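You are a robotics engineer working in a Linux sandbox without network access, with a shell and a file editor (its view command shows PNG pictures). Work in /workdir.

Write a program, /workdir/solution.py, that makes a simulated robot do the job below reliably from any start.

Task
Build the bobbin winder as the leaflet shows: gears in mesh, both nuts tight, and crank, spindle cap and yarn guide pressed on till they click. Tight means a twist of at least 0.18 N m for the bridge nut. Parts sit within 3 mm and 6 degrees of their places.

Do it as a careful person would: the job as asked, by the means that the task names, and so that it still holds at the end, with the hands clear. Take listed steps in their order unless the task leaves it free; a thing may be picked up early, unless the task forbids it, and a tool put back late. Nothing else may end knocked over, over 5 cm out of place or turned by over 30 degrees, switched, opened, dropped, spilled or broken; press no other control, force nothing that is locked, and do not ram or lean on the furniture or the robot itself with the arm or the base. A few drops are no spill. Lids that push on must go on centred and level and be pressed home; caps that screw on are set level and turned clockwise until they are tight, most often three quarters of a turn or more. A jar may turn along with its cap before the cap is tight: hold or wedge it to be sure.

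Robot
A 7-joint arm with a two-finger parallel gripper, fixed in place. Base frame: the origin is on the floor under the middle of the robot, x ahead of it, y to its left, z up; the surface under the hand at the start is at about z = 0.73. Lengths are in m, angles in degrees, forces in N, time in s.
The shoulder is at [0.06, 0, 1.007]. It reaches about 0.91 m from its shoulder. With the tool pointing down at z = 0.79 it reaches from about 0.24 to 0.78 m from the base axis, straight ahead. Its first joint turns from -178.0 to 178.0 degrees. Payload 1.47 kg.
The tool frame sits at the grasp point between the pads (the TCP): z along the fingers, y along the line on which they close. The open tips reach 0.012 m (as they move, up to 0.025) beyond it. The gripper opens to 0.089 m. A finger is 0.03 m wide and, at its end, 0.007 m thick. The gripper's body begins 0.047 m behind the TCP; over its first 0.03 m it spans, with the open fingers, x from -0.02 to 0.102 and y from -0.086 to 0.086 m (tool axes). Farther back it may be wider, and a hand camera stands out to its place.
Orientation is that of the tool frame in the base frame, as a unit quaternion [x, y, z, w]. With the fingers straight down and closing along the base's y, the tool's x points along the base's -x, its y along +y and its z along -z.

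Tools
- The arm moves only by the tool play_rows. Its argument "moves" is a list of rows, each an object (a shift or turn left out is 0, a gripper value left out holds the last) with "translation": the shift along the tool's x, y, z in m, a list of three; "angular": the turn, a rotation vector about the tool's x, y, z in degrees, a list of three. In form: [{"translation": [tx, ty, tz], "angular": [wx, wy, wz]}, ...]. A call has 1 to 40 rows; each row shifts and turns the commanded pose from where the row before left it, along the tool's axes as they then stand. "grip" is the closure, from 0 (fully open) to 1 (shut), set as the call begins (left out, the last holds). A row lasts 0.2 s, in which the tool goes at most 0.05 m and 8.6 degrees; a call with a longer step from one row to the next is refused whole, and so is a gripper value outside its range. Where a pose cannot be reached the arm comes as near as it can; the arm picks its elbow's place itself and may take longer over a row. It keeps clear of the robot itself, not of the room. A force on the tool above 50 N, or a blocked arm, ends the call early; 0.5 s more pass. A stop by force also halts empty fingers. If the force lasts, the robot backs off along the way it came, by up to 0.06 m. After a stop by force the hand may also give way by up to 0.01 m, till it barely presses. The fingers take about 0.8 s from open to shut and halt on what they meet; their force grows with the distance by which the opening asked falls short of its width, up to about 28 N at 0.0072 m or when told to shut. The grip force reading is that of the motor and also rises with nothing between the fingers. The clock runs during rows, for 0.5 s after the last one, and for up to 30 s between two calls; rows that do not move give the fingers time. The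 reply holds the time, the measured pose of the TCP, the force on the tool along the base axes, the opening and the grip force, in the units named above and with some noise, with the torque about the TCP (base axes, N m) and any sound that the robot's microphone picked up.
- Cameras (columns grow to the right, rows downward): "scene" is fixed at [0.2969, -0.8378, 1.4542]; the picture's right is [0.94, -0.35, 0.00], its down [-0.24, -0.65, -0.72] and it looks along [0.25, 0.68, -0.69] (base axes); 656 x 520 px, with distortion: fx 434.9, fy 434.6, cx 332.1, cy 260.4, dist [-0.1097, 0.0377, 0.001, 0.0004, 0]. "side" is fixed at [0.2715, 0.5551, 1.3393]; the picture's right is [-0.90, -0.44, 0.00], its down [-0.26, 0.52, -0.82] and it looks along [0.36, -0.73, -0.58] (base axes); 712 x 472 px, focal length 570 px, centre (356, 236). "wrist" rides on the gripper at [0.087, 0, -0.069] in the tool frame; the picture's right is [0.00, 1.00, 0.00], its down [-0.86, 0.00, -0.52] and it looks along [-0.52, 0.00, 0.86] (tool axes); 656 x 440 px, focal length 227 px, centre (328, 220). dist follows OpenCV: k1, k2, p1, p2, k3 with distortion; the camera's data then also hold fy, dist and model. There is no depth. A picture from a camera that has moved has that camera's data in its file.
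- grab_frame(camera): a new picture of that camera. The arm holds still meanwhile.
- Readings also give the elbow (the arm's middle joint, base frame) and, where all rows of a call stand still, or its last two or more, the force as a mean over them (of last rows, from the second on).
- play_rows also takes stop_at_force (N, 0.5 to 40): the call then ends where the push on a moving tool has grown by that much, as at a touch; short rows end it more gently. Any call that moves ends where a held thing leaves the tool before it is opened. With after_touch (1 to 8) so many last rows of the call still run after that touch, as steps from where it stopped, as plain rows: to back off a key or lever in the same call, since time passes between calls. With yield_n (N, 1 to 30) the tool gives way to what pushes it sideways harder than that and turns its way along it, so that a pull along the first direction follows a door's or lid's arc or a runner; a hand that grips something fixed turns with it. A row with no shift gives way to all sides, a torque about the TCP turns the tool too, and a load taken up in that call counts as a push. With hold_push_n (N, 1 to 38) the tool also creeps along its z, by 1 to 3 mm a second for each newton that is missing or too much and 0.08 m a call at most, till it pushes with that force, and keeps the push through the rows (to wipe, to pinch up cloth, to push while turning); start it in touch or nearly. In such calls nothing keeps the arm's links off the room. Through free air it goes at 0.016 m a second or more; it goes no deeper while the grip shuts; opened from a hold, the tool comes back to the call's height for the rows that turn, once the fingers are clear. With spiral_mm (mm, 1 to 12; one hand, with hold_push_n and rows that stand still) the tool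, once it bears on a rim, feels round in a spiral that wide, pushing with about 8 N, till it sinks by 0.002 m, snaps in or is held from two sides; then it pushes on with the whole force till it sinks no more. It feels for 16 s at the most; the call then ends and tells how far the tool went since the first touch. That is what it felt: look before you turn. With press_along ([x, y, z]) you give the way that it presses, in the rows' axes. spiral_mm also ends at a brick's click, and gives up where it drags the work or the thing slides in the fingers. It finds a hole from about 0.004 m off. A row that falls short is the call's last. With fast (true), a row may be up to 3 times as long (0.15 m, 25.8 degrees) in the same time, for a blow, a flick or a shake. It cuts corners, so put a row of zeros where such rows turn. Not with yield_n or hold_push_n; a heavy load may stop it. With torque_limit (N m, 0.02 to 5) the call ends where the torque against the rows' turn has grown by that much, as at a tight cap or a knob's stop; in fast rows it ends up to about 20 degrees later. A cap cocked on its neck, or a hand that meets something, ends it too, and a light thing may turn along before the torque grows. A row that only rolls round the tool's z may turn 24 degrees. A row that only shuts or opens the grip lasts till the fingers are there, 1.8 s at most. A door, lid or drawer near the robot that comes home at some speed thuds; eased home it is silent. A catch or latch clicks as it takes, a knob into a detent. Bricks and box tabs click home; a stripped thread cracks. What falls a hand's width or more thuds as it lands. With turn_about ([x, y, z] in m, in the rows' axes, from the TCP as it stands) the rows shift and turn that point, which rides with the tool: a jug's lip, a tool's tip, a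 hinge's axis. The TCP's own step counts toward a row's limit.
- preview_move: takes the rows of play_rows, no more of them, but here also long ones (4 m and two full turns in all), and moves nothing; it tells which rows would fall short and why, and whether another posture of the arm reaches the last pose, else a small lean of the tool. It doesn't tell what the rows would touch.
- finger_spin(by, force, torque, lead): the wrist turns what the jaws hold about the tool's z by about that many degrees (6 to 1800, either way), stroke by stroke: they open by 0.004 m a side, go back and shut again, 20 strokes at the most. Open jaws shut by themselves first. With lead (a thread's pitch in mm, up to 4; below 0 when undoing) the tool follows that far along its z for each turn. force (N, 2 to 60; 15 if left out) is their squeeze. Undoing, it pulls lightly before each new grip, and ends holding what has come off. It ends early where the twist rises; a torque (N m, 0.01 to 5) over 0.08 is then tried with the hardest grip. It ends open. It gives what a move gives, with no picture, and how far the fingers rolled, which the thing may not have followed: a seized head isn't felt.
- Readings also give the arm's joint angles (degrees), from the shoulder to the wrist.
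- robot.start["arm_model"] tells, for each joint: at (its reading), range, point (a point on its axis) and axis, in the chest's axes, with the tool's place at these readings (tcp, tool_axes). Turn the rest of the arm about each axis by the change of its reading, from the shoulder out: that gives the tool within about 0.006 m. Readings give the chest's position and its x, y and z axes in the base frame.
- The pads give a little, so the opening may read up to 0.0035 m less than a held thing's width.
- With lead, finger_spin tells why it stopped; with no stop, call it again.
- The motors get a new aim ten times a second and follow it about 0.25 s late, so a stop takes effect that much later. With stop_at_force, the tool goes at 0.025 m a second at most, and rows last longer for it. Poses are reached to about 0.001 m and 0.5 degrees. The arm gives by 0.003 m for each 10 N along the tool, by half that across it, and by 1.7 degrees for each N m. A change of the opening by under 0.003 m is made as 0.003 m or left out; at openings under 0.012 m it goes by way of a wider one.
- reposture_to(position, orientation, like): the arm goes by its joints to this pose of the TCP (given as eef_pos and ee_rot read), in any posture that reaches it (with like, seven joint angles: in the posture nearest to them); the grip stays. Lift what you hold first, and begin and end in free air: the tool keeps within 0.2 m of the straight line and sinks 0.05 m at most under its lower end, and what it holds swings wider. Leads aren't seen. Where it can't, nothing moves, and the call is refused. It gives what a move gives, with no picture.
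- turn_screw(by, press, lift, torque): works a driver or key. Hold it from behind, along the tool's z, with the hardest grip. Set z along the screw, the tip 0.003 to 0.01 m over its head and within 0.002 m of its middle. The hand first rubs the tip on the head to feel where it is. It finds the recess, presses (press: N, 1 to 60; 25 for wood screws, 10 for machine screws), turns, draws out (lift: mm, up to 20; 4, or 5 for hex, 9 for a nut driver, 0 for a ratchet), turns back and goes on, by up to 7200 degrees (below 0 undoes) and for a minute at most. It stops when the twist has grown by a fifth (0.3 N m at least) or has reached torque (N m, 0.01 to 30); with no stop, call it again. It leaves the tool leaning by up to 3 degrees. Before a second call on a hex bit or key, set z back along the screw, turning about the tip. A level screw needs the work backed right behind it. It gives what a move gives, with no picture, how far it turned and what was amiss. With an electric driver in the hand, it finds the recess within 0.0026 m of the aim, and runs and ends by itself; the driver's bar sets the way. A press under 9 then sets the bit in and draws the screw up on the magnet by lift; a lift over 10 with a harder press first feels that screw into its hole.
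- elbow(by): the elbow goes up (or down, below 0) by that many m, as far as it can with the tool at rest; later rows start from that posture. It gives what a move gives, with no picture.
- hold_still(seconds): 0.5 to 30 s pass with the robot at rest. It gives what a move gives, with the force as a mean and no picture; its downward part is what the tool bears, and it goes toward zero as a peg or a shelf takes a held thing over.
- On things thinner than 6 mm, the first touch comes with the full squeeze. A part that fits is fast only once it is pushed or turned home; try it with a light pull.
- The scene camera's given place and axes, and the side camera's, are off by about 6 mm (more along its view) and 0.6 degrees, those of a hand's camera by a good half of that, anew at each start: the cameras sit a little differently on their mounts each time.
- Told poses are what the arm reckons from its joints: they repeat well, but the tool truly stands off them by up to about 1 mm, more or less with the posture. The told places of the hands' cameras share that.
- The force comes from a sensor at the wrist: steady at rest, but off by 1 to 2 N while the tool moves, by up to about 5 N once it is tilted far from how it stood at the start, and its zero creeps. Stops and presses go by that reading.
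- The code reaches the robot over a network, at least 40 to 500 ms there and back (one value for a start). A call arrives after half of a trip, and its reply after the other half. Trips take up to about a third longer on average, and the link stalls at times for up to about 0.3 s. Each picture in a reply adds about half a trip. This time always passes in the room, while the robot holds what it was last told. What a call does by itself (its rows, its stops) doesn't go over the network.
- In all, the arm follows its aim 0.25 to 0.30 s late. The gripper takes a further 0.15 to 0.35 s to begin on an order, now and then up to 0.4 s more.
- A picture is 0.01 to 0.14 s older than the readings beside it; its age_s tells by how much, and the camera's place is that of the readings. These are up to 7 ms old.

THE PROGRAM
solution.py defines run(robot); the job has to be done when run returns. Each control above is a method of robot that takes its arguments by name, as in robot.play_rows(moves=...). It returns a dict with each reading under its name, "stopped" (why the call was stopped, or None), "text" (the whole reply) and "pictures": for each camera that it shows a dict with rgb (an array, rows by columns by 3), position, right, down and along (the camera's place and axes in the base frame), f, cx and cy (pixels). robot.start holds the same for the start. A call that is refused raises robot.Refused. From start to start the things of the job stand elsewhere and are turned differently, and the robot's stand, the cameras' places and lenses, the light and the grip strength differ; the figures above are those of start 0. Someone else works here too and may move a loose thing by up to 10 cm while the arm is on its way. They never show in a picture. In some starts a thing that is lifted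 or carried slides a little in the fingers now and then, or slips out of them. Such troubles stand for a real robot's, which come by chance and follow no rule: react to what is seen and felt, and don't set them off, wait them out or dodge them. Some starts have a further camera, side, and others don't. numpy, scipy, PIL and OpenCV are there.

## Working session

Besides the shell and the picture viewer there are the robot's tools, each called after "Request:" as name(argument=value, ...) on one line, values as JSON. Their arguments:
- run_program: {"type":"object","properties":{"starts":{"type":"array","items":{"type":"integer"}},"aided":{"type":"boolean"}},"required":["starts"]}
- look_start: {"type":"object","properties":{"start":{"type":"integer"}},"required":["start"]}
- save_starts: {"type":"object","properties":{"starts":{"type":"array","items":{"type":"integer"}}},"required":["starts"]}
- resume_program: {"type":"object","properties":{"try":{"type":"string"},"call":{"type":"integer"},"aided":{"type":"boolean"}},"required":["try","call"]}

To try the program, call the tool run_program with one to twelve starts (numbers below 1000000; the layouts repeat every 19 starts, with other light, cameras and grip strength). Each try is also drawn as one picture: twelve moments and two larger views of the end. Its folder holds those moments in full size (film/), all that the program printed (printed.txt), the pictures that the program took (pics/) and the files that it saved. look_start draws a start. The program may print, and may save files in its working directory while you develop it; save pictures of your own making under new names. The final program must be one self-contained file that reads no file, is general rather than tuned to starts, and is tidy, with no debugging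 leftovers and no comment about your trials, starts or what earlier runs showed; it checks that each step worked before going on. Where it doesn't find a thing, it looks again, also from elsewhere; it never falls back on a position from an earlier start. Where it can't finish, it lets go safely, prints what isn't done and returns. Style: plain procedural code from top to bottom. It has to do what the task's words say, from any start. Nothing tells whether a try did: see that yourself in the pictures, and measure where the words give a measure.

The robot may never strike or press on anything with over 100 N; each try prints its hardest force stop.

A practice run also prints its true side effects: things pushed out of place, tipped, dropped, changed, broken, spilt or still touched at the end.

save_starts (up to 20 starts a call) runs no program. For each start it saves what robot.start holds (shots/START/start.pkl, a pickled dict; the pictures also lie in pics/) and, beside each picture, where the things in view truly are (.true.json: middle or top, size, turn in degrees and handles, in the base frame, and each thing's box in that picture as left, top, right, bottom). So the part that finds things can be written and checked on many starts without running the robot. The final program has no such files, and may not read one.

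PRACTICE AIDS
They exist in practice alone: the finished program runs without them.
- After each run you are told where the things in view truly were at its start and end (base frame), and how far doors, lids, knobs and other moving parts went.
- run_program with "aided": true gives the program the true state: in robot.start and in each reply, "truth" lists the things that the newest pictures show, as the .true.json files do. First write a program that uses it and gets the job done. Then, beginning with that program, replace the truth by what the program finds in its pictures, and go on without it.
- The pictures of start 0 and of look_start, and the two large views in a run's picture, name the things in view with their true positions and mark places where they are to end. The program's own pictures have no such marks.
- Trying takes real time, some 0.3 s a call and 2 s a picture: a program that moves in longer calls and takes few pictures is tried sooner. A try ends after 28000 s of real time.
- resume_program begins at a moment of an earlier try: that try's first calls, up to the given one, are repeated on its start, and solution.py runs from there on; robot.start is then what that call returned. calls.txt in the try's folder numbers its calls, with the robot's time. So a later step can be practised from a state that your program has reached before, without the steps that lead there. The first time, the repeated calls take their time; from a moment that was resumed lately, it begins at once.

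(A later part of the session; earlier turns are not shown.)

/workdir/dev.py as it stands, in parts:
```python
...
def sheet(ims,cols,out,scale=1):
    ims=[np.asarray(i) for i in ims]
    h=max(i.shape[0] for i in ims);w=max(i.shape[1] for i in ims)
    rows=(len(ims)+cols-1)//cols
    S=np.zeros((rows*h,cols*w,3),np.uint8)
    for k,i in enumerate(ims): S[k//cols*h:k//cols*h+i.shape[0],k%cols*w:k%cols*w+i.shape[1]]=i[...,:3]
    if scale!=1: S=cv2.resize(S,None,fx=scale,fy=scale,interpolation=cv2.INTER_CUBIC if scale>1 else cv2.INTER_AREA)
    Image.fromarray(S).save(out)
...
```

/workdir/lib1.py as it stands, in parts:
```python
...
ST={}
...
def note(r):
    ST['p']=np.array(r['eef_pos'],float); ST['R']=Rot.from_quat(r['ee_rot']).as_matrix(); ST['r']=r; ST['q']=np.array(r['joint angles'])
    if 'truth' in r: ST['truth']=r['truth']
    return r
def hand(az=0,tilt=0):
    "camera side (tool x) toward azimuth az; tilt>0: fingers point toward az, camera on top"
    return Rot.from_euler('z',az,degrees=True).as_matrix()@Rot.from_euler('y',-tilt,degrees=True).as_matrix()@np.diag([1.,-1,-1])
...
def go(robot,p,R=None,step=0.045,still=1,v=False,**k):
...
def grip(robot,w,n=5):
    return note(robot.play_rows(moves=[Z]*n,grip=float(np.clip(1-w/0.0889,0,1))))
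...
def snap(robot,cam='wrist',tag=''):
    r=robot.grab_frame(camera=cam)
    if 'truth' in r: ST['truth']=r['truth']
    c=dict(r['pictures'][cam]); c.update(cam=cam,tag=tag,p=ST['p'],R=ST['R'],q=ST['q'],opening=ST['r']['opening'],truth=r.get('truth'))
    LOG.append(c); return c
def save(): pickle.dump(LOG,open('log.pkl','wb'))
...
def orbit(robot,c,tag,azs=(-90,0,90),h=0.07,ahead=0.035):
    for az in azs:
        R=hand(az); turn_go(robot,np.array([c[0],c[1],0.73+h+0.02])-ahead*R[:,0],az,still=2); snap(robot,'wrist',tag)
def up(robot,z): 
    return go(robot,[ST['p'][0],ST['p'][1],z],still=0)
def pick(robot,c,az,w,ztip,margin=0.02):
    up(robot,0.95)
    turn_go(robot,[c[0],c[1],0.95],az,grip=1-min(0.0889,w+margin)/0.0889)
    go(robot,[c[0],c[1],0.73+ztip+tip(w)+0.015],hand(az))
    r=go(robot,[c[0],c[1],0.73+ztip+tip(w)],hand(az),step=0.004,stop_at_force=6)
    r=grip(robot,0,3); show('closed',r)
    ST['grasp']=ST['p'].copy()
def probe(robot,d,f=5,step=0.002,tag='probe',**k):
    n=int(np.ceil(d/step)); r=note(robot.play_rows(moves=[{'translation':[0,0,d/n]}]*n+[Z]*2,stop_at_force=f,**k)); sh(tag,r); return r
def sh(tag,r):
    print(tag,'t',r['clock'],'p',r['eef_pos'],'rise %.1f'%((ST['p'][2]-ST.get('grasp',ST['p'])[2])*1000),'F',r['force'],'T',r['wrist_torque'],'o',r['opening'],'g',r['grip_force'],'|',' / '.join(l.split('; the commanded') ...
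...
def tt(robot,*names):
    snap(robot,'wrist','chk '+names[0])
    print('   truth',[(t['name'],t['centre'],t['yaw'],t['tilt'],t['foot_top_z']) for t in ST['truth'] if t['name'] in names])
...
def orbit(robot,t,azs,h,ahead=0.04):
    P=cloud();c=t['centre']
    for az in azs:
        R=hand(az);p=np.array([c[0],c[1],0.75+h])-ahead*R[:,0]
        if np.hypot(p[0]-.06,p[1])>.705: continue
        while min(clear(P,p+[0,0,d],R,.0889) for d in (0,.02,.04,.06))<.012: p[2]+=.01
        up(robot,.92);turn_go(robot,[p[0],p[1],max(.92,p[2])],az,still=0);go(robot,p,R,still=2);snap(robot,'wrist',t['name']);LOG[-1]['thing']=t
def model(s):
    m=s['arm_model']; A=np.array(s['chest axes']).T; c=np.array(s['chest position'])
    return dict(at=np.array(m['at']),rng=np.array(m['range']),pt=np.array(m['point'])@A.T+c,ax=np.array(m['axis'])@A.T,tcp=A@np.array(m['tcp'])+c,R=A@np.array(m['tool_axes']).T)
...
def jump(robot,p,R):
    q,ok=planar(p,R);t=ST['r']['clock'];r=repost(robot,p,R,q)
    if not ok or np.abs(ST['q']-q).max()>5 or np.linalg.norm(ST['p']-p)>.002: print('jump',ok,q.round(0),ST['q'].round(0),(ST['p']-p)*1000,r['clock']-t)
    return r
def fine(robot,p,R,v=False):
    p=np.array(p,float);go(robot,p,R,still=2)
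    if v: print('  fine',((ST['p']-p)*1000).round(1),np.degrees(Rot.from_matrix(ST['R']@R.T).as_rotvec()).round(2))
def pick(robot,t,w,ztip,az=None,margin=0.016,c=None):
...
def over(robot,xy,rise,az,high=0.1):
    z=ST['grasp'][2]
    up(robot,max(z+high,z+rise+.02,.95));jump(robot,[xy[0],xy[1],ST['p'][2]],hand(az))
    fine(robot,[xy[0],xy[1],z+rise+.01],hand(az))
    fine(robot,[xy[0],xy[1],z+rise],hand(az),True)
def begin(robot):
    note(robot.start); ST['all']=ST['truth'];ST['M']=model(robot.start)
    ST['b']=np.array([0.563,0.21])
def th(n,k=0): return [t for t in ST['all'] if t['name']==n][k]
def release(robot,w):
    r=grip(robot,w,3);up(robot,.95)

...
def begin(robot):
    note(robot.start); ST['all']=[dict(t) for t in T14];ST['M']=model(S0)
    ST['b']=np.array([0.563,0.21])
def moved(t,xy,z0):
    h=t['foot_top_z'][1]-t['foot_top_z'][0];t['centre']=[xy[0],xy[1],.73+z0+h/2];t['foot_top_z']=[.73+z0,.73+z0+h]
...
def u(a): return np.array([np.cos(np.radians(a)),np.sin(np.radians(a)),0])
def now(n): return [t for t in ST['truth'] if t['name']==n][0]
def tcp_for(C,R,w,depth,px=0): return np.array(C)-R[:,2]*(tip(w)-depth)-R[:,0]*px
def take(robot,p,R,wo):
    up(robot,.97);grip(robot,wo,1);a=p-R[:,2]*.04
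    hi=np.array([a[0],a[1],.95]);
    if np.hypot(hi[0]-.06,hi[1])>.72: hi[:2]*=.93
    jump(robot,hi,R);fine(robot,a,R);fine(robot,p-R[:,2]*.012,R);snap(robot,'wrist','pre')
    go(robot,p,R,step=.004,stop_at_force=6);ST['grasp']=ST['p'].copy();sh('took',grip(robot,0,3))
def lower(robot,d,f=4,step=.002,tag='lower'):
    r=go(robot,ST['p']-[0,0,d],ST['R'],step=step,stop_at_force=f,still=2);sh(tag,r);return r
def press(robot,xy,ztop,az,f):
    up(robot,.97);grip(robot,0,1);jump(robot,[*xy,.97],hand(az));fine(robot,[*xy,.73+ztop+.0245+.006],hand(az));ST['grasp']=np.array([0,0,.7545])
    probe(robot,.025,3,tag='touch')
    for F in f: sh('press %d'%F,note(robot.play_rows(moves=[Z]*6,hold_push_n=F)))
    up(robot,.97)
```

Request:
resume_program(try="runs/010_start14", call=209, aided=true)

```text
start 14: the program crashed; ended at 536 s after 36 calls; force stops 0; side effects: none; picture: runs/011_start14/film.png
truly, at the start (base frame, m): spindle gear middle [0.446, 0.381, 0.8], turned 62.0 degrees; double gear middle [0.425, 0.467, 0.748], turned -176.0 degrees; large gear middle [0.41, 0.255, 0.768], turned 92.0 degrees; spacer middle [0.548, 0.491, 0.749], turned -163.0 degrees; spacer middle [0.58, 0.417, 0.749], turned -88.0 degrees; bridge middle [0.692, 0.243, 0.735], turned -108.0 degrees; drive collar middle [0.596, -0.065, 0.736], turned -32.0 degrees; wooden bobbin middle [0.74, -0.079, 0.763], turned 134.0 degrees; tension disc middle [0.454, 0.168, 0.734], turned 19.0 degrees; tension weight middle [0.757, -0.149, 0.739], turned 115.0 degrees; bridge nut middle [0.472, -0.087, 0.736], turned 108.0 degrees; bridge nut middle [0.483, -0.145, 0.736], turned -139.0 degrees; crank middle [0.847, -0.117, 0.741], turned 24.0 degrees; spindle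 cap middle [0.436, 0.063, 0.739], turned -162.0 degrees; yarn guide middle [0.543, -0.268, 0.738], turned -114.0 degrees; winder base middle [0.563, 0.21, 0.766], turned -90.0 degrees
truly, at the end (base frame, m): spindle gear middle [0.563, 0.169, 0.81], turned 58.0 degrees; double gear middle [0.563, 0.222, 0.758], turned -159.0 degrees; large gear middle [0.563, 0.282, 0.778], turned 92.0 degrees; spacer middle [0.562, 0.345, 0.759], turned -70.0 degrees; spacer middle [0.563, 0.128, 0.759], turned -167.0 degrees; bridge middle [0.563, 0.237, 0.783], turned -90.0 degrees; drive collar middle [0.596, -0.065, 0.736], turned -32.0 degrees; wooden bobbin middle [0.74, -0.079, 0.763], turned 134.0 degrees; tension disc middle [0.454, 0.168, 0.734], turned 19.0 degrees; tension weight middle [0.757, -0.149, 0.739], turned 115.0 degrees; bridge nut middle [0.563, 0.345, 0.794], turned -142.0 degrees; bridge nut middle [0.483, -0.145, 0.736], turned -139.0 degrees; crank middle [0.387, -0.021, 0.741], turned -90.0 degrees; spindle cap middle [0.436, 0.063, 0.739], turned -162.0 degrees; yarn guide middle [0.543, -0.268, 0.738], turned -114.0 degrees; winder base middle [0.563, 0.21, 0.766], turned -90.0 degrees
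took t 491.2 p [0.8158, -0.12, 0.7607] rise 0.1 F [0.3, -1.1, -0.1] T [0.21, 0.03, 0.06] o 0.016 g 27.7 | 
   truth [('crank', [0.848, -0.12, 0.741], 23.0, 90, [0.726, 0.755])]
lower t 503.3 p [0.3999, 0.0088, 0.7608] rise 0.2 F [0.6, -0.4, -0.9] T [0.02, 0.04, -0.04] o 0.016 g 27.6 | stopped in row 8: the force on the tool changed by as much as was asked
   truth [('crank', [0.387, -0.021, 0.741], -90.0, 90, [0.726, 0.755])]
Traceback (most recent call last):
  File "solution.py", line 211, in run
    take(robot,tcp_for(C,R,.064,0),R,.085);tt(robot,'crank')
    ~~~~^^^^^^^^^^^^^^^^^^^^^^^^^^^^^^^^^^
  File "solution.py", line 190, in take
    jump(robot,hi,R);fine(robot,a,R);fine(robot,p-R[:,2]*.012,R);snap(robot,'wrist','pre')
    ~~~~^^^^^^^^^^^^
  File "solution.py", line 145, in jump
    q,ok=planar(p,R);t=ST['r']['clock'];r=repost(robot,p,R,q)
                                          ~~~~~~^^^^^^^^^^^^^
  File "solution.py", line 35, in repost
    return note(robot.reposture_to(position=list(map(float,p)),orientation=Rot.from_matrix(R).as_quat().tolist(),like=list(map(float,like))))
                ~~~~~~~~~~~~~~~~~~^^^^^^^^^^^^^^^^^^^^^^^^^^^^^^^^^^^^^^^^^^^^^^^^^^^^^^^^^^^^^^^^^^^^^^^^^^^^^^^^^^^^^^^^^^^^^^^^^^^^^^^^^^
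Refused: it found no way there; nothing moved
```

```bash
cd /workdir; tail -1 $(ls -d runs/*|tail -1)/calls.txt
```

```text
244 535.8 s play_rows
```

```bash
cd /workdir; cat lib1.py > solution.py; cat >> solution.py <<'E'
def run(robot):
    begin(robot);b=ST['b']
    for n,k,y in (('double gear',0,.012),('spindle gear',0,-.0405),('large gear',0,.072),('spacer',0,.135),('spacer',1,-.082),('bridge',0,.0265),('bridge nut',0,.135)): moved(th(n,k),b+[0,y],.01)
    c=np.array([.387,-.021,.741]);R=hand(-90)
    C=c-.02*u(-90)-.012*u(180);C[2]=.742
    take(robot,tcp_for(C,R,.016,.009),R,.05)
    up(robot,.9);R=hand(0);C=np.array([.39,-.2,.742]);p=tcp_for(C,R,.016,.009)
    jump(robot,[p[0],p[1],.9],R);fine(robot,p+[0,0,.01],R);lower(robot,.015,3);grip(robot,.05,3);up(robot,.85);tt(robot,'crank')
    t=now('crank');grip(robot,.0889);orbit(robot,t,(-100,-30,30,100),.03)
    c=np.array(t['centre']);a=t['yaw'];R=hand(a+90,55)
    C=c+u(a-90)*(-.02+.0098);C[2]=.7438
    take(robot,tcp_for(C,R,.064,0),R,.085);tt(robot,'crank')
    up(robot,.85);R2=hand(a+90,-35);jump(robot,ST['p'],R2);tt(robot,'crank')
    C[2]=.73+.0098;p=tcp_for(C,R2,.064,0);fine(robot,p+[0,0,.012],R2);lower(robot,.02,3);tt(robot,'crank');grip(robot,.085,3);up(robot,.85);tt(robot,'crank')
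    jump(robot,ST['p']+[0,0,.05],hand(90))
    t=now('crank');orbit(robot,t,(100,30,-30,-100),.04)
    save()
E
```

```text
(no output)
```

Request:
resume_program(try="runs/011_start14", call=244, aided=true)

```text
start 14: the program ran to its end; ended at 646 s after 67 calls; force stops 0; side effects: none; picture: runs/012_start14/film.png
truly, at the start (base frame, m): spindle gear middle [0.446, 0.381, 0.8], turned 62.0 degrees; double gear middle [0.425, 0.467, 0.748], turned -176.0 degrees; large gear middle [0.41, 0.255, 0.768], turned 92.0 degrees; spacer middle [0.548, 0.491, 0.749], turned -163.0 degrees; spacer middle [0.58, 0.417, 0.749], turned -88.0 degrees; bridge middle [0.692, 0.243, 0.735], turned -108.0 degrees; drive collar middle [0.596, -0.065, 0.736], turned -32.0 degrees; wooden bobbin middle [0.74, -0.079, 0.763], turned 134.0 degrees; tension disc middle [0.454, 0.168, 0.734], turned 19.0 degrees; tension weight middle [0.757, -0.149, 0.739], turned 115.0 degrees; bridge nut middle [0.472, -0.087, 0.736], turned 108.0 degrees; bridge nut middle [0.483, -0.145, 0.736], turned -139.0 degrees; crank middle [0.847, -0.117, 0.741], turned 24.0 degrees; spindle cap middle [0.436, 0.063, 0.739], turned -162.0 degrees; yarn guide middle [0.543, -0.268, 0.738], turned -114.0 degrees; winder base middle [0.563, 0.21, 0.766], turned -90.0 degrees
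truly, at the end (base frame, m): spindle gear middle [0.563, 0.169, 0.81], turned 58.0 degrees; double gear middle [0.563, 0.222, 0.758], turned -159.0 degrees; large gear middle [0.563, 0.282, 0.778], turned 92.0 degrees; spacer middle [0.562, 0.345, 0.759], turned -70.0 degrees; spacer middle [0.563, 0.128, 0.759], turned -167.0 degrees; bridge middle [0.563, 0.237, 0.783], turned -90.0 degrees; drive collar middle [0.596, -0.065, 0.736], turned -32.0 degrees; wooden bobbin middle [0.74, -0.079, 0.763], turned 134.0 degrees; tension disc middle [0.454, 0.168, 0.734], turned 19.0 degrees; tension weight middle [0.757, -0.149, 0.739], turned 115.0 degrees; bridge nut middle [0.563, 0.345, 0.794], turned -142.0 degrees; bridge nut middle [0.483, -0.145, 0.736], turned -139.0 degrees; crank middle [0.409, -0.205, 0.75], turned -4.0 degrees; spindle cap middle [0.436, 0.063, 0.739], turned -162.0 degrees; yarn guide middle [0.543, -0.268, 0.738], turned -114.0 degrees; winder base middle [0.563, 0.21, 0.766], turned -90.0 degrees
took t 550.4 p [0.3988, -0.0005, 0.7582] rise 0.2 F [0.2, -0.7, -0.5] T [0.12, 0.01, -0.02] o 0.016 g 28.2 | 
lower t 559.4 p [0.3896, -0.2002, 0.758] rise 0.0 F [0.0, -0.6, 0.2] T [0.14, 0.03, -0.02] o 0.016 g 27.4 | stopped in row 8: the force on the tool changed by as much as was asked
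   truth [('crank', [0.41, -0.213, 0.741], 0.0, 90, [0.726, 0.755])]
took t 606.2 p [0.4102, -0.2195, 0.7547] rise 0.0 F [-0.1, -0.8, 0.5] T [-0.01, 0.09, -0.06] o 0.0638 g 28.0 | 
   truth [('crank', [0.41, -0.212, 0.741], 0.0, 90, [0.726, 0.755])]
   truth [('crank', [0.41, -0.234, 0.843], -4.0, 0, [0.823, 0.863])]
lower t 616.1 p [0.4092, -0.1913, 0.7578] rise 3.1 F [0.5, -0.4, -0.7] T [-0.03, 0.04, -0.06] o 0.0638 g 28.2 | stopped in row 8: the force on the tool changed by as much as was asked
   truth [('crank', [0.409, -0.205, 0.75], -4.0, 0, [0.73, 0.77])]
   truth [('crank', [0.409, -0.205, 0.75], -4.0, 0, [0.73, 0.77])]
jump True [ -29.   -9.    0.  138.   -0.   51. -119.] [ -24.   -9.   -5.  138.   -1.   50. -118.] [ 0.5 -0.4  0.2] 2.6000000000000227
```

```bash
cd /workdir; tail -1 $(ls -d runs/*|tail -1)/calls.txt
```

```text
311 645.8 s grab_frame
```

```bash
cd /workdir
cat lib1.py > solution.py; cat >> solution.py <<'E'
def run(robot):
    begin(robot);b=ST['b']
    for n,k,y in (('double gear',0,.012),('spindle gear',0,-.0405),('large gear',0,.072),('spacer',0,.135),('spacer',1,-.082),('bridge',0,.0265),('bridge nut',0,.135),('crank',0,.05)): moved(th(n,k),b+[0,y],.01)
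    c=np.array([.409,-.205,0])-.02*u(-4)
    pick(robot,None,.024,.003,az=-4,c=c);xy=b+[0,.072]
    over(robot,xy,.09,-90);tt(robot,'crank')
    probe(robot,.02,4);tt(robot,'crank')
    for F in (8,15,25): sh('press %d'%F,note(robot.play_rows(moves=[Z]*6,hold_push_n=F)))
    tt(robot,'crank','large gear');up(robot,ST['p'][2]);release(robot,.04);tt(robot,'crank')
    press(robot,xy,.096,-90,(10,20,35));tt(robot,'crank')
    xy=b+[0,-.0405]
    pick(robot,th('drive collar'),.03,.002);over(robot,xy,.155,0);tt(robot,'drive collar')
    probe(robot,.072,4,step=.004);tt(robot,'drive collar');grip(robot,.045,3);tt(robot,'drive collar');up(robot,1.0)
    pick(robot,th('wooden bobbin'),.04,.048,az=0,c=[.74,-.079]);over(robot,xy,.155,0);tt(robot,'wooden bobbin')
    probe(robot,.085,4,step=.004);tt(robot,'wooden bobbin','drive collar');release(robot,.055)
    pick(robot,th('spindle cap'),.022,.003);over(robot,xy,.155,0);tt(robot,'spindle cap')
    probe(robot,.025,4);tt(robot,'spindle cap')
    for F in (8,15,25): sh('press %d'%F,note(robot.play_rows(moves=[Z]*6,hold_push_n=F)))
    tt(robot,'spindle cap');up(robot,ST['p'][2]);release(robot,.04)
    press(robot,xy,.161,0,(10,20,35));tt(robot,'spindle cap')
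    save()
E
```

```text
(no output)
```

Request:
resume_program(try="runs/012_start14", call=310, aided=true)

```text
start 14: the program ran to its end; ended at 801 s after 92 calls; force stops 0; side effects: none; picture: runs/013_start14/film.png
truly, at the start (base frame, m): spindle gear middle [0.446, 0.381, 0.8], turned 62.0 degrees; double gear middle [0.425, 0.467, 0.748], turned -176.0 degrees; large gear middle [0.41, 0.255, 0.768], turned 92.0 degrees; spacer middle [0.548, 0.491, 0.749], turned -163.0 degrees; spacer middle [0.58, 0.417, 0.749], turned -88.0 degrees; bridge middle [0.692, 0.243, 0.735], turned -108.0 degrees; drive collar middle [0.596, -0.065, 0.736], turned -32.0 degrees; wooden bobbin middle [0.74, -0.079, 0.763], turned 134.0 degrees; tension disc middle [0.454, 0.168, 0.734], turned 19.0 degrees; tension weight middle [0.757, -0.149, 0.739], turned 115.0 degrees; bridge nut middle [0.472, -0.087, 0.736], turned 108.0 degrees; bridge nut middle [0.483, -0.145, 0.736], turned -139.0 degrees; crank middle [0.847, -0.117, 0.741], turned 24.0 degrees; spindle cap middle [0.436, 0.063, 0.739], turned -162.0 degrees; yarn guide middle [0.543, -0.268, 0.738], turned -114.0 degrees; winder base middle [0.563, 0.21, 0.766], turned -90.0 degrees
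truly, at the end (base frame, m): spindle gear middle [0.563, 0.17, 0.81], turned 57.0 degrees; double gear middle [0.563, 0.222, 0.758], turned -160.0 degrees; large gear middle [0.563, 0.282, 0.778], turned 92.0 degrees; spacer middle [0.562, 0.345, 0.759], turned -70.0 degrees; spacer middle [0.563, 0.128, 0.759], turned -167.0 degrees; bridge middle [0.563, 0.237, 0.783], turned -90.0 degrees; drive collar middle [0.562, 0.169, 0.798], turned -19.0 degrees; wooden bobbin middle [0.562, 0.17, 0.837], turned 135.0 degrees; tension disc middle [0.454, 0.168, 0.734], turned 19.0 degrees; tension weight middle [0.757, -0.149, 0.739], turned 115.0 degrees; bridge nut middle [0.563, 0.345, 0.794], turned -142.0 degrees; bridge nut middle [0.483, -0.145, 0.736], turned -139.0 degrees; crank middle [0.563, 0.262, 0.826], turned -89.0 degrees; spindle cap middle [0.563, 0.17, 0.88], turned -161.0 degrees; yarn guide middle [0.543, -0.268, 0.738], turned -114.0 degrees; winder base middle [0.563, 0.21, 0.766], turned -90.0 degrees
asked
   truth [('drive collar', [0.564, 0.17, 0.876], -32.0, 0, [0.87, 0.882])]
   truth [('drive collar', [0.563, 0.17, 0.798], -19.0, 0, [0.792, 0.804])]
closed az 0 t 735.9 p [0.7395, -0.0791, 0.8018] rise 0.0 F [0.5, -0.7, -0.7] T [0.14, 0.09, -0.02] o 0.0395 g 27.7 | 
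  fine [0.1 0.3 0.2] [ 0.   -0.11  0.  ]
   truth [('wooden bobbin', [0.564, 0.17, 0.918], 134.0, 0, [0.885, 0.951])]
probe t 748.8 p [0.5638, 0.1701, 0.876] rise 74.2 F [0.4, -1.0, -0.2] T [0.16, 0.1, -0.02] o 0.0395 g 28.1 | stopped in row 23: the force on the tool changed by as much as was asked
   truth [('drive collar', [0.564, 0.17, 0.798], -19.0, 1, [0.792, 0.804]), ('wooden bobbin', [0.564, 0.17, 0.837], 134.0, 1, [0.804, 0.871])]
closed az 0 t 764.4 p [0.4348, 0.0619, 0.7581] rise -0.1 F [0.6, -0.7, -0.8] T [0.13, 0.1, -0.01] o 0.022 g 27.8 | 
  fine [-0.6  0.1  0.1] [-0.11  0.11  0.  ]
   truth [('spindle cap', [0.564, 0.169, 0.894], -161.0, 0, [0.885, 0.903])]
probe t 773.8 p [0.5629, 0.1698, 0.9006] rise 142.4 F [0.3, -0.7, 0.1] T [0.11, 0.11, -0.01] o 0.022 g 28.2 | stopped in row 10: the force on the tool changed by as much as was asked
   truth [('spindle cap', [0.565, 0.17, 0.881], -161.0, 0, [0.872, 0.89])]
press 8 t 776.2 p [0.5637, 0.1704, 0.9002] rise 142.0 F [-1.1, -0.9, 8.2] T [0.09, 0.15, -0.01] o 0.022 g 28.1 | 
press 15 t 778.2 p [0.5647, 0.1707, 0.9002] rise 142.0 F [-1.5, -1.1, 13.4] T [0.07, 0.13, -0.01] o 0.022 g 27.7 | 
press 25 t 780.2 p [0.5657, 0.1706, 0.8965] rise 138.3 F [-5.3, -2.8, 22.4] T [0.05, 0.16, -0.02] o 0.022 g 28.1 | heard: snap
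   truth [('spindle cap', [0.567, 0.171, 0.88], -161.0, 2, [0.871, 0.89])]
go [0.5652 0.1704 0.95  ] err [ -2.2  -1.2 -16.5] [0.23 1.15 0.  ] None [0.4, -0.5, -1.1] [ 18.  13.   0. 106.   0.  61.  18.]
touch t 792.9 p [0.5633, 0.1697, 0.9136] rise 159.1 F [0.6, -0.5, -0.1] T [0.11, 0.08, -0.01] o 0.0 g 22.6 | stopped in row 7: the force on the tool changed by as much as was asked
press 10 t 794.9 p [0.5647, 0.1702, 0.9135] rise 159.0 F [-0.5, -0.9, 10.6] T [0.07, 0.14, -0.01] o 0.0 g 22.5 | 
press 20 t 796.9 p [0.5662, 0.1706, 0.9137] rise 159.2 F [-1.9, -1.6, 19.7] T [0.08, 0.15, -0.01] o 0.0 g 21.8 | 
press 35 t 798.9 p [0.5675, 0.1713, 0.9136] rise 159.1 F [-8.0, -3.5, 34.7] T [0.03, 0.32, -0.01] o 0.0 g 22.1 | 
go [0.5675 0.1713 0.97  ] err [ -4.5  -0.5 -25.5] [-0.34  0.8   0.  ] None [0.6, -0.8, -0.8] [ 18.  12.   1. 105.   0.  62.  18.]
   truth [('spindle cap', [0.563, 0.17, 0.88], -161.0, 0, [0.871, 0.889])]
```

```bash
cd /workdir; tail -1 $(ls -d runs/*|tail -1)/calls.txt; cat $(ls -d runs/*|tail -1)/printed.txt | sed 's/ T \[[^]]*\]//; s/stopped in row [0-9]*: the force on the tool changed by as much as was asked/STOP/' | cut -c1-170 | head -34
```

```text
402 800.4 s grab_frame
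closed az -4 t 658.0 p [0.3898, -0.2043, 0.7576] rise 0.3 F [0.4, -0.8, 0.2] o 0.0239 g 27.7 | 
  fine [-0.1 -0.1 -0.3] [ 0.   -0.16 -0.08]
   truth [('crank', [0.563, 0.262, 0.839], -90.0, 0, [0.819, 0.859])]
probe t 670.1 p [0.5631, 0.282, 0.8349] rise 77.6 F [0.3, -0.8, 0.0] o 0.0239 g 28.2 | STOP
   truth [('crank', [0.563, 0.262, 0.827], -90.0, 0, [0.807, 0.847])]
press 8 t 672.6 p [0.5633, 0.2823, 0.8348] rise 77.5 F [-1.7, -2.2, 7.2] o 0.0239 g 27.8 | 
press 15 t 674.6 p [0.5634, 0.2825, 0.8347] rise 77.4 F [-5.1, -4.0, 15.3] o 0.0239 g 27.7 | 
press 25 t 676.6 p [0.5639, 0.2835, 0.8314] rise 74.1 F [-7.8, -4.9, 22.1] o 0.0239 g 28.0 | 
   truth [('large gear', [0.563, 0.283, 0.779], 91.0, 1, [0.739, 0.818]), ('crank', [0.564, 0.263, 0.827], -90.0, 1, [0.807, 0.848])]
go [0.5647 0.284  0.95  ] err [ -2.   -1.5 -15.2] [-0.24  0.57  0.  ] None [0.6, -0.5, -0.8] [ 28.  22.   1.  93.  -0.  65. 120.]
   truth [('crank', [0.563, 0.262, 0.827], -90.0, 0, [0.807, 0.847])]
touch t 690.0 p [0.5637, 0.2824, 0.8476] rise 93.1 F [0.6, -0.5, -0.2] o 0.0 g 22.3 | STOP
press 10 t 692.0 p [0.5654, 0.2834, 0.8474] rise 92.9 F [-1.5, -2.2, 10.5] o 0.0 g 22.1 | 
press 20 t 694.2 p [0.5662, 0.2837, 0.8472] rise 92.7 F [-6.1, -3.7, 19.8] o 0.0 g 22.1 | 
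press 35 t 696.2 p [0.5661, 0.2837, 0.8457] rise 91.2 F [-12.1, -7.0, 34.1] o 0.0 g 21.9 | heard: snap
go [0.5661 0.2837 0.97  ] err [ -1.5  -1.6 -23.1] [-0.08  0.4  -0.16] None [0.3, -0.5, -1.4] [ 29.  22.   0.  92.  -0.  66. 120.]
   truth [('crank', [0.563, 0.262, 0.826], -89.0, 0, [0.806, 0.846])]
closed az 0 t 710.4 p [0.5953, -0.0646, 0.7569] rise 0.2 F [0.4, -0.6, -0.6] o 0.03 g 27.5 | 
  fine [0.4 0.2 0.3] [0.11 0.   0.  ]
   truth [('drive collar', [0.564, 0.17, 0.891], -32.0, 0, [0.885, 0.897])]
probe t 720.6 p [0.5631, 0.1697, 0.8968] rise 140.1 F [0.2, -0.3, -0.8] o 0.03 g 27.6 | STOP
   truth [('drive collar', [0.564, 0.17, 0.876], -32.0, 0, [0.87, 0.882])]
   truth [('drive collar', [0.563, 0.17, 0.798], -19.0, 0, [0.792, 0.804])]
closed az 0 t 735.9 p [0.7395, -0.0791, 0.8018] rise 0.0 F [0.5, -0.7, -0.7] o 0.0395 g 27.7 | 
  fine [0.1 0.3 0.2] [ 0.   -0.11  0.  ]
   truth [('wooden bobbin', [0.564, 0.17, 0.918], 134.0, 0, [0.885, 0.951])]
probe t 748.8 p [0.5638, 0.1701, 0.876] rise 74.2 F [0.4, -1.0, -0.2] o 0.0395 g 28.1 | STOP
   truth [('drive collar', [0.564, 0.17, 0.798], -19.0, 1, [0.792, 0.804]), ('wooden bobbin', [0.564, 0.17, 0.837], 134.0, 1, [0.804, 0.871])]
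closed az 0 t 764.4 p [0.4348, 0.0619, 0.7581] rise -0.1 F [0.6, -0.7, -0.8] o 0.022 g 27.8 | 
  fine [-0.6  0.1  0.1] [-0.11  0.11  0.  ]
   truth [('spindle cap', [0.564, 0.169, 0.894], -161.0, 0, [0.885, 0.903])]
probe t 773.8 p [0.5629, 0.1698, 0.9006] rise 142.4 F [0.3, -0.7, 0.1] o 0.022 g 28.2 | STOP
   truth [('spindle cap', [0.565, 0.17, 0.881], -161.0, 0, [0.872, 0.89])]
press 8 t 776.2 p [0.5637, 0.1704, 0.9002] rise 142.0 F [-1.1, -0.9, 8.2] o 0.022 g 28.1 | 
```

```bash
cd /workdir
cat lib1.py > solution.py; cat >> solution.py <<'E'
def run(robot):
    begin(robot);b=ST['b']
    for n,k,y in (('double gear',0,.012),('spindle gear',0,-.0405),('large gear',0,.072),('spacer',0,.135),('spacer',1,-.082),('bridge',0,.0265),('bridge nut',0,.135),('crank',0,.05),('drive collar',0,-.04),('wooden bobbin',0,-.04),('spindle cap',0,-.04)): moved(th(n,k),b+[0,y],.01)
    xy=b+[-.028,-.13]
    up(robot,1.0);grip(robot,.0889);orbit(robot,th('tension disc'),(-130,-60),.03)
    pick(robot,th('tension disc'),.032,.001);over(robot,xy,.066,-90);tt(robot,'tension disc')
    probe(robot,.03,4);tt(robot,'tension disc');release(robot,.045);tt(robot,'tension disc')
    c=np.array([.543,-.268,.738]);R=hand(-24)
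    take(robot,tcp_for(c,R,.016,.007),R,.04);up(robot,.85);R=hand(90);c=np.array([.5,-.3,.738]);p=tcp_for(c,R,.016,.007)
    jump(robot,[p[0],p[1],.85],R);fine(robot,p+[0,0,.01],R);lower(robot,.015,3);grip(robot,.04,3);up(robot,.85);tt(robot,'yarn guide')
    t=now('yarn guide');c=np.array(t['centre']);c[2]=.7385;a=t['yaw']-90;R=hand(a,45)
    C=c-u(a)*.003
    take(robot,tcp_for(C,R,.016,.004,-.008),R,.04);tt(robot,'yarn guide')
    up(robot,.9);R2=hand(-90,-45);xy=b+[.028,-.13]
    p=tcp_for([*xy,.73+.0265+.036+.006],R2,.016,.004,-.008)
    jump(robot,p+[0,-.03,.1],R2);fine(robot,p+[0,0,.02],R2);fine(robot,p,R2,True);tt(robot,'yarn guide');ST['grasp']=p-[0,0,.0325]
    lower(robot,.025,5);tt(robot,'yarn guide');snap(robot,'scene');grip(robot,.04,3);tt(robot,'yarn guide')
    go(robot,ST['p']-R2[:,2]*.04);tt(robot,'yarn guide')
    up(robot,1.0);jump(robot,[*xy,.97],hand(-90));grip(robot,0,1);fine(robot,[*xy,.73+.088+.0245+.006],hand(-90));ST['grasp']=np.array([0,0,.7545])
    probe(robot,.025,3,tag='touch')
    d=np.r_[-.26*(xy-[.06,0])/np.linalg.norm(xy-[.06,0]),-1];d=ST['R'].T@d/np.linalg.norm(d)
    for F in (10,20,30,38): sh('press %d'%F,note(robot.play_rows(moves=[Z]*6,hold_push_n=F,press_along=d.tolist())))
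    up(robot,.97);tt(robot,'yarn guide')
    R=hand(-12,15);C=np.array([.757,-.149,.739]);take(robot,tcp_for(C,R,.024,.004),R,.045)
    up(robot,.85);xy=b+[-.028,-.13];R=hand(-90,15);p=tcp_for([*xy,.73+.066+.009],R,.024,.004);ST['grasp']=p-[0,0,.066]
    jump(robot,[.6,-.1,.95],hand(-50,15));jump(robot,[p[0],p[1],.95],R);fine(robot,p+[0,0,.01],R);fine(robot,p,R,True);lower(robot,.03);release(robot,.04);tt(robot,'tension weight','tension disc')
    save()
E
```

```text
(no output)
```

Request:
resume_program(try="runs/013_start14", call=401, aided=true)

```text
start 14: the program ran to its end; ended at 955 s after 90 calls; force stops 0; side effects: none; picture: runs/014_start14/film.png
truly, at the start (base frame, m): spindle gear middle [0.446, 0.381, 0.8], turned 62.0 degrees; double gear middle [0.425, 0.467, 0.748], turned -176.0 degrees; large gear middle [0.41, 0.255, 0.768], turned 92.0 degrees; spacer middle [0.548, 0.491, 0.749], turned -163.0 degrees; spacer middle [0.58, 0.417, 0.749], turned -88.0 degrees; bridge middle [0.692, 0.243, 0.735], turned -108.0 degrees; drive collar middle [0.596, -0.065, 0.736], turned -32.0 degrees; wooden bobbin middle [0.74, -0.079, 0.763], turned 134.0 degrees; tension disc middle [0.454, 0.168, 0.734], turned 19.0 degrees; tension weight middle [0.757, -0.149, 0.739], turned 115.0 degrees; bridge nut middle [0.472, -0.087, 0.736], turned 108.0 degrees; bridge nut middle [0.483, -0.145, 0.736], turned -139.0 degrees; crank middle [0.847, -0.117, 0.741], turned 24.0 degrees; spindle cap middle [0.436, 0.063, 0.739], turned -162.0 degrees; yarn guide middle [0.543, -0.268, 0.738], turned -114.0 degrees; winder base middle [0.563, 0.21, 0.766], turned -90.0 degrees
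truly, at the end (base frame, m): spindle gear middle [0.563, 0.17, 0.81], turned 57.0 degrees; double gear middle [0.563, 0.222, 0.758], turned -160.0 degrees; large gear middle [0.563, 0.282, 0.778], turned 92.0 degrees; spacer middle [0.562, 0.345, 0.759], turned -70.0 degrees; spacer middle [0.563, 0.128, 0.759], turned -167.0 degrees; bridge middle [0.563, 0.237, 0.783], turned -90.0 degrees; drive collar middle [0.562, 0.169, 0.798], turned -19.0 degrees; wooden bobbin middle [0.562, 0.17, 0.837], turned 135.0 degrees; tension disc middle [0.536, 0.08, 0.774], turned -41.0 degrees; tension weight middle [0.535, 0.08, 0.788], turned 37.0 degrees; bridge nut middle [0.563, 0.345, 0.794], turned -142.0 degrees; bridge nut middle [0.483, -0.145, 0.736], turned -139.0 degrees; crank middle [0.563, 0.262, 0.826], turned -89.0 degrees; spindle cap middle [0.563, 0.17, 0.88], turned -161.0 degrees; yarn guide middle [0.591, 0.08, 0.775], turned -78.0 degrees; winder base middle [0.563, 0.21, 0.766], turned -90.0 degrees
truly, parts that move: light switch rocker turns from -7 (shut) to 7 (open) degrees: 7 at the start, 7 to 7 on the way, 7 at the end
.543, -0.2687, 0.7562] rise -0.1 F [0.3, -0.7, -0.7] T [0.13, 0.04, 0.0] o 0.0156 g 27.7 | 
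lower t 866.3 p [0.5002, -0.3002, 0.7564] rise 0.1 F [0.5, -0.6, -0.1] T [0.13, 0.08, 0.0] o 0.0156 g 28.3 | stopped in row 8: the force on the tool changed by as much as was asked
   truth [('yarn guide', [0.5, -0.301, 0.738], -7.0, 89, [0.727, 0.75])]
took t 886.1 p [0.5015, -0.2891, 0.7594] rise 0.0 F [0.8, -0.4, -1.7] T [-0.16, 0.08, -0.1] o 0.0156 g 27.9 | 
   truth [('yarn guide', [0.5, -0.302, 0.738], -14.0, 89, [0.727, 0.75])]
  fine [ 0.1 -0.2  0.1] [ 0.08 -0.06  0.15]
   truth [('yarn guide', [0.591, 0.08, 0.795], -79.0, 2, [0.761, 0.828])]
lower t 898.0 p [0.5917, 0.0592, 0.7896] rise 14.4 F [0.3, -0.8, 1.0] T [0.08, 0.13, 0.04] o 0.0156 g 28.1 | stopped in row 12: the force on the tool changed by as much as was asked
   truth [('yarn guide', [0.592, 0.08, 0.776], -79.0, 1, [0.743, 0.81])]
   truth [('yarn guide', [0.591, 0.08, 0.776], -78.0, 0, [0.743, 0.809])]
   truth [('yarn guide', [0.591, 0.08, 0.776], -78.0, 0, [0.743, 0.809])]
touch t 913.2 p [0.5905, 0.0799, 0.8335] rise 79.0 F [1.0, -0.6, -0.3] T [0.13, 0.14, 0.0] o 0.0 g 22.5 | stopped in row 11: the force on the tool changed by as much as was asked
press 10 t 915.2 p [0.5912, 0.0796, 0.8335] rise 79.0 F [-0.7, -0.4, 11.0] T [0.1, 0.17, -0.01] o 0.0 g 23.2 | 
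press 20 t 917.2 p [0.59, 0.0799, 0.8324] rise 77.9 F [-5.1, -0.7, 22.5] T [0.11, 0.27, -0.01] o 0.0 g 22.1 | heard: snap
press 30 t 919.2 p [0.5898, 0.0799, 0.8324] rise 77.9 F [-7.4, -2.0, 33.2] T [0.11, 0.34, 0.0] o 0.0 g 21.6 | 
press 38 t 921.2 p [0.5898, 0.0799, 0.8323] rise 77.8 F [-11.2, -2.5, 42.8] T [0.1, 0.44, 0.0] o 0.0 g 22.4 | 
go [0.5898 0.0799 0.97  ] err [ -4.   -1.  -27.5] [-0.24  1.22 -0.08] None [0.9, -0.4, -0.6] [  8.  13.   1. 105.  -0.  62.  99.]
   truth [('yarn guide', [0.591, 0.08, 0.775], -78.0, 0, [0.742, 0.808])]
took t 936.6 p [0.7521, -0.1476, 0.7588] rise 0.1 F [0.6, -0.8, -0.8] T [0.15, 0.04, 0.02] o 0.0236 g 28.2 | 
jump True [ 17.   6.  -1. 112. -16.  67. 113.] [ 12.   6.   5. 112. -16.  66. 114.] [-0.3    -0.0037 -0.2   ] 3.1000000000000227
  fine [ 0.2 -0.5  0.4] [-0.03 -0.08  0.01]
lower t 950.5 p [0.5353, 0.0851, 0.8079] rise 48.7 F [0.3, -0.9, -0.4] T [0.12, 0.06, -0.03] o 0.0236 g 27.7 | stopped in row 12: the force on the tool changed by as much as was asked
   truth [('tension disc', [0.536, 0.08, 0.774], -41.0, 0, [0.77, 0.779]), ('tension weight', [0.535, 0.08, 0.788], 37.0, 0, [0.779, 0.797])]
```

```bash
cd /workdir; tail -1 $(ls -d runs/*|tail -1)/calls.txt; cat $(ls -d runs/*|tail -1)/printed.txt | sed 's/ T \[[^]]*\]//; s/stopped in row [0-9]*: the force on the tool changed by as much as was asked/STOP/' | cut -c1-170 | head -16
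```

```text
491 954.4 s grab_frame
closed az -30 t 829.1 p [0.454, 0.168, 0.7552] rise 0.2 F [0.6, -0.3, -0.3] o 0.0319 g 27.8 | 
  fine [0.3 0.  0.1] [-0.24  0.08 -0.08]
   truth [('tension disc', [0.535, 0.08, 0.801], -41.0, 0, [0.796, 0.805])]
probe t 840.3 p [0.5354, 0.08, 0.7954] rise 40.4 F [0.1, -0.9, -0.3] o 0.0319 g 27.8 | STOP
   truth [('tension disc', [0.535, 0.08, 0.775], -41.0, 0, [0.77, 0.779])]
   truth [('tension disc', [0.536, 0.08, 0.774], -41.0, 0, [0.77, 0.779])]
took t 857.6 p [0.543, -0.2687, 0.7562] rise -0.1 F [0.3, -0.7, -0.7] o 0.0156 g 27.7 | 
lower t 866.3 p [0.5002, -0.3002, 0.7564] rise 0.1 F [0.5, -0.6, -0.1] o 0.0156 g 28.3 | STOP
   truth [('yarn guide', [0.5, -0.301, 0.738], -7.0, 89, [0.727, 0.75])]
took t 886.1 p [0.5015, -0.2891, 0.7594] rise 0.0 F [0.8, -0.4, -1.7] o 0.0156 g 27.9 | 
   truth [('yarn guide', [0.5, -0.302, 0.738], -14.0, 89, [0.727, 0.75])]
  fine [ 0.1 -0.2  0.1] [ 0.08 -0.06  0.15]
   truth [('yarn guide', [0.591, 0.08, 0.795], -79.0, 2, [0.761, 0.828])]
lower t 898.0 p [0.5917, 0.0592, 0.7896] rise 14.4 F [0.3, -0.8, 1.0] o 0.0156 g 28.1 | STOP
   truth [('yarn guide', [0.592, 0.08, 0.776], -79.0, 1, [0.743, 0.81])]
   truth [('yarn guide', [0.591, 0.08, 0.776], -78.0, 0, [0.743, 0.809])]
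```

```bash
cd /workdir
cat lib1.py > solution.py; cat >> solution.py <<'E'
def run(robot):
    note(robot.start);ST['M']=model(robot.start)
    up(robot,max(ST['p'][2],1.0));grip(robot,.0889,1)
    cols=[-52,-26,0,26,52]
    if ST['p'][1]>0: cols=cols[::-1]
    for r,z,tilt,cs in ((.34,.99,10,cols),(.62,.99,30,[c*.85 for c in cols[::-1]])):
        for a in cs:
            jump(robot,np.array([.06,0,z])+r*u(a),hand(a,tilt));snap(robot,'wrist','survey')
    save()
E
```

```text
(no output)
```

Request:
run_program(starts=[2])

```text
start 2: the program ran to its end; ended at 22 s after 22 calls; force stops 0; side effects: none; picture: runs/015_start2/film.png
truly, at the start (base frame, m): spindle gear middle [0.391, 0.195, 0.8], turned -68.0 degrees; double gear middle [0.559, 0.312, 0.748], turned -75.0 degrees; large gear middle [0.354, 0.096, 0.768], turned -8.0 degrees; spacer middle [0.554, 0.204, 0.749], turned 141.0 degrees; spacer middle [0.612, 0.23, 0.749], turned 20.0 degrees; bridge middle [0.697, -0.028, 0.735], turned 76.0 degrees; drive collar middle [0.813, -0.325, 0.736], turned 161.0 degrees; wooden bobbin middle [0.666, -0.469, 0.763], turned -177.0 degrees; tension disc middle [0.624, -0.208, 0.734], turned -99.0 degrees; tension weight middle [0.686, -0.317, 0.739], turned 117.0 degrees; bridge nut middle [0.576, -0.368, 0.736], turned 176.0 degrees; bridge nut middle [0.442, -0.216, 0.736], turned -64.0 degrees; crank middle [0.447, -0.013, 0.741], turned 112.0 degrees; spindle cap middle [0.503, -0.358, 0.739], turned -129.0 degrees; yarn guide middle [0.515, -0.195, 0.738], turned -8.0 degrees
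truly, at the end (base frame, m): spindle gear middle [0.391, 0.195, 0.8], turned -68.0 degrees; double gear middle [0.559, 0.312, 0.748], turned -75.0 degrees; large gear middle [0.354, 0.096, 0.768], turned -8.0 degrees; spacer middle [0.554, 0.204, 0.749], turned 141.0 degrees; spacer middle [0.612, 0.23, 0.749], turned 20.0 degrees; bridge middle [0.697, -0.028, 0.735], turned 76.0 degrees; drive collar middle [0.813, -0.325, 0.736], turned 161.0 degrees; wooden bobbin middle [0.666, -0.469, 0.763], turned -177.0 degrees; tension disc middle [0.624, -0.208, 0.734], turned -99.0 degrees; tension weight middle [0.686, -0.317, 0.739], turned 117.0 degrees; bridge nut middle [0.576, -0.368, 0.736], turned 176.0 degrees; bridge nut middle [0.442, -0.216, 0.736], turned -64.0 degrees; crank middle [0.447, -0.013, 0.741], turned 112.0 degrees; spindle cap middle [0.503, -0.358, 0.739], turned -129.0 degrees; yarn guide middle [0.515, -0.195, 0.738], turned -8.0 degrees
jump True [-44.  10.   0. 113.   0.  27.  -0.] [-43.  10.  -2. 113.   1.  27.  -0.] [-0.8846 -1.8576  0.2   ] 1.5999999999999979
```

```bash
cd /workdir; python3 -c "
from dev import *
L=pickle.load(open(sorted(glob.glob('runs/*'))[-1]+'/log.pkl','rb'))
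sheet([L[i]['rgb'][::-1,::-1][::-1,::-1] for i in (0,2,4,5,7,9)],3,'v/a.png',.85)
"
```

```text
(no output)
```

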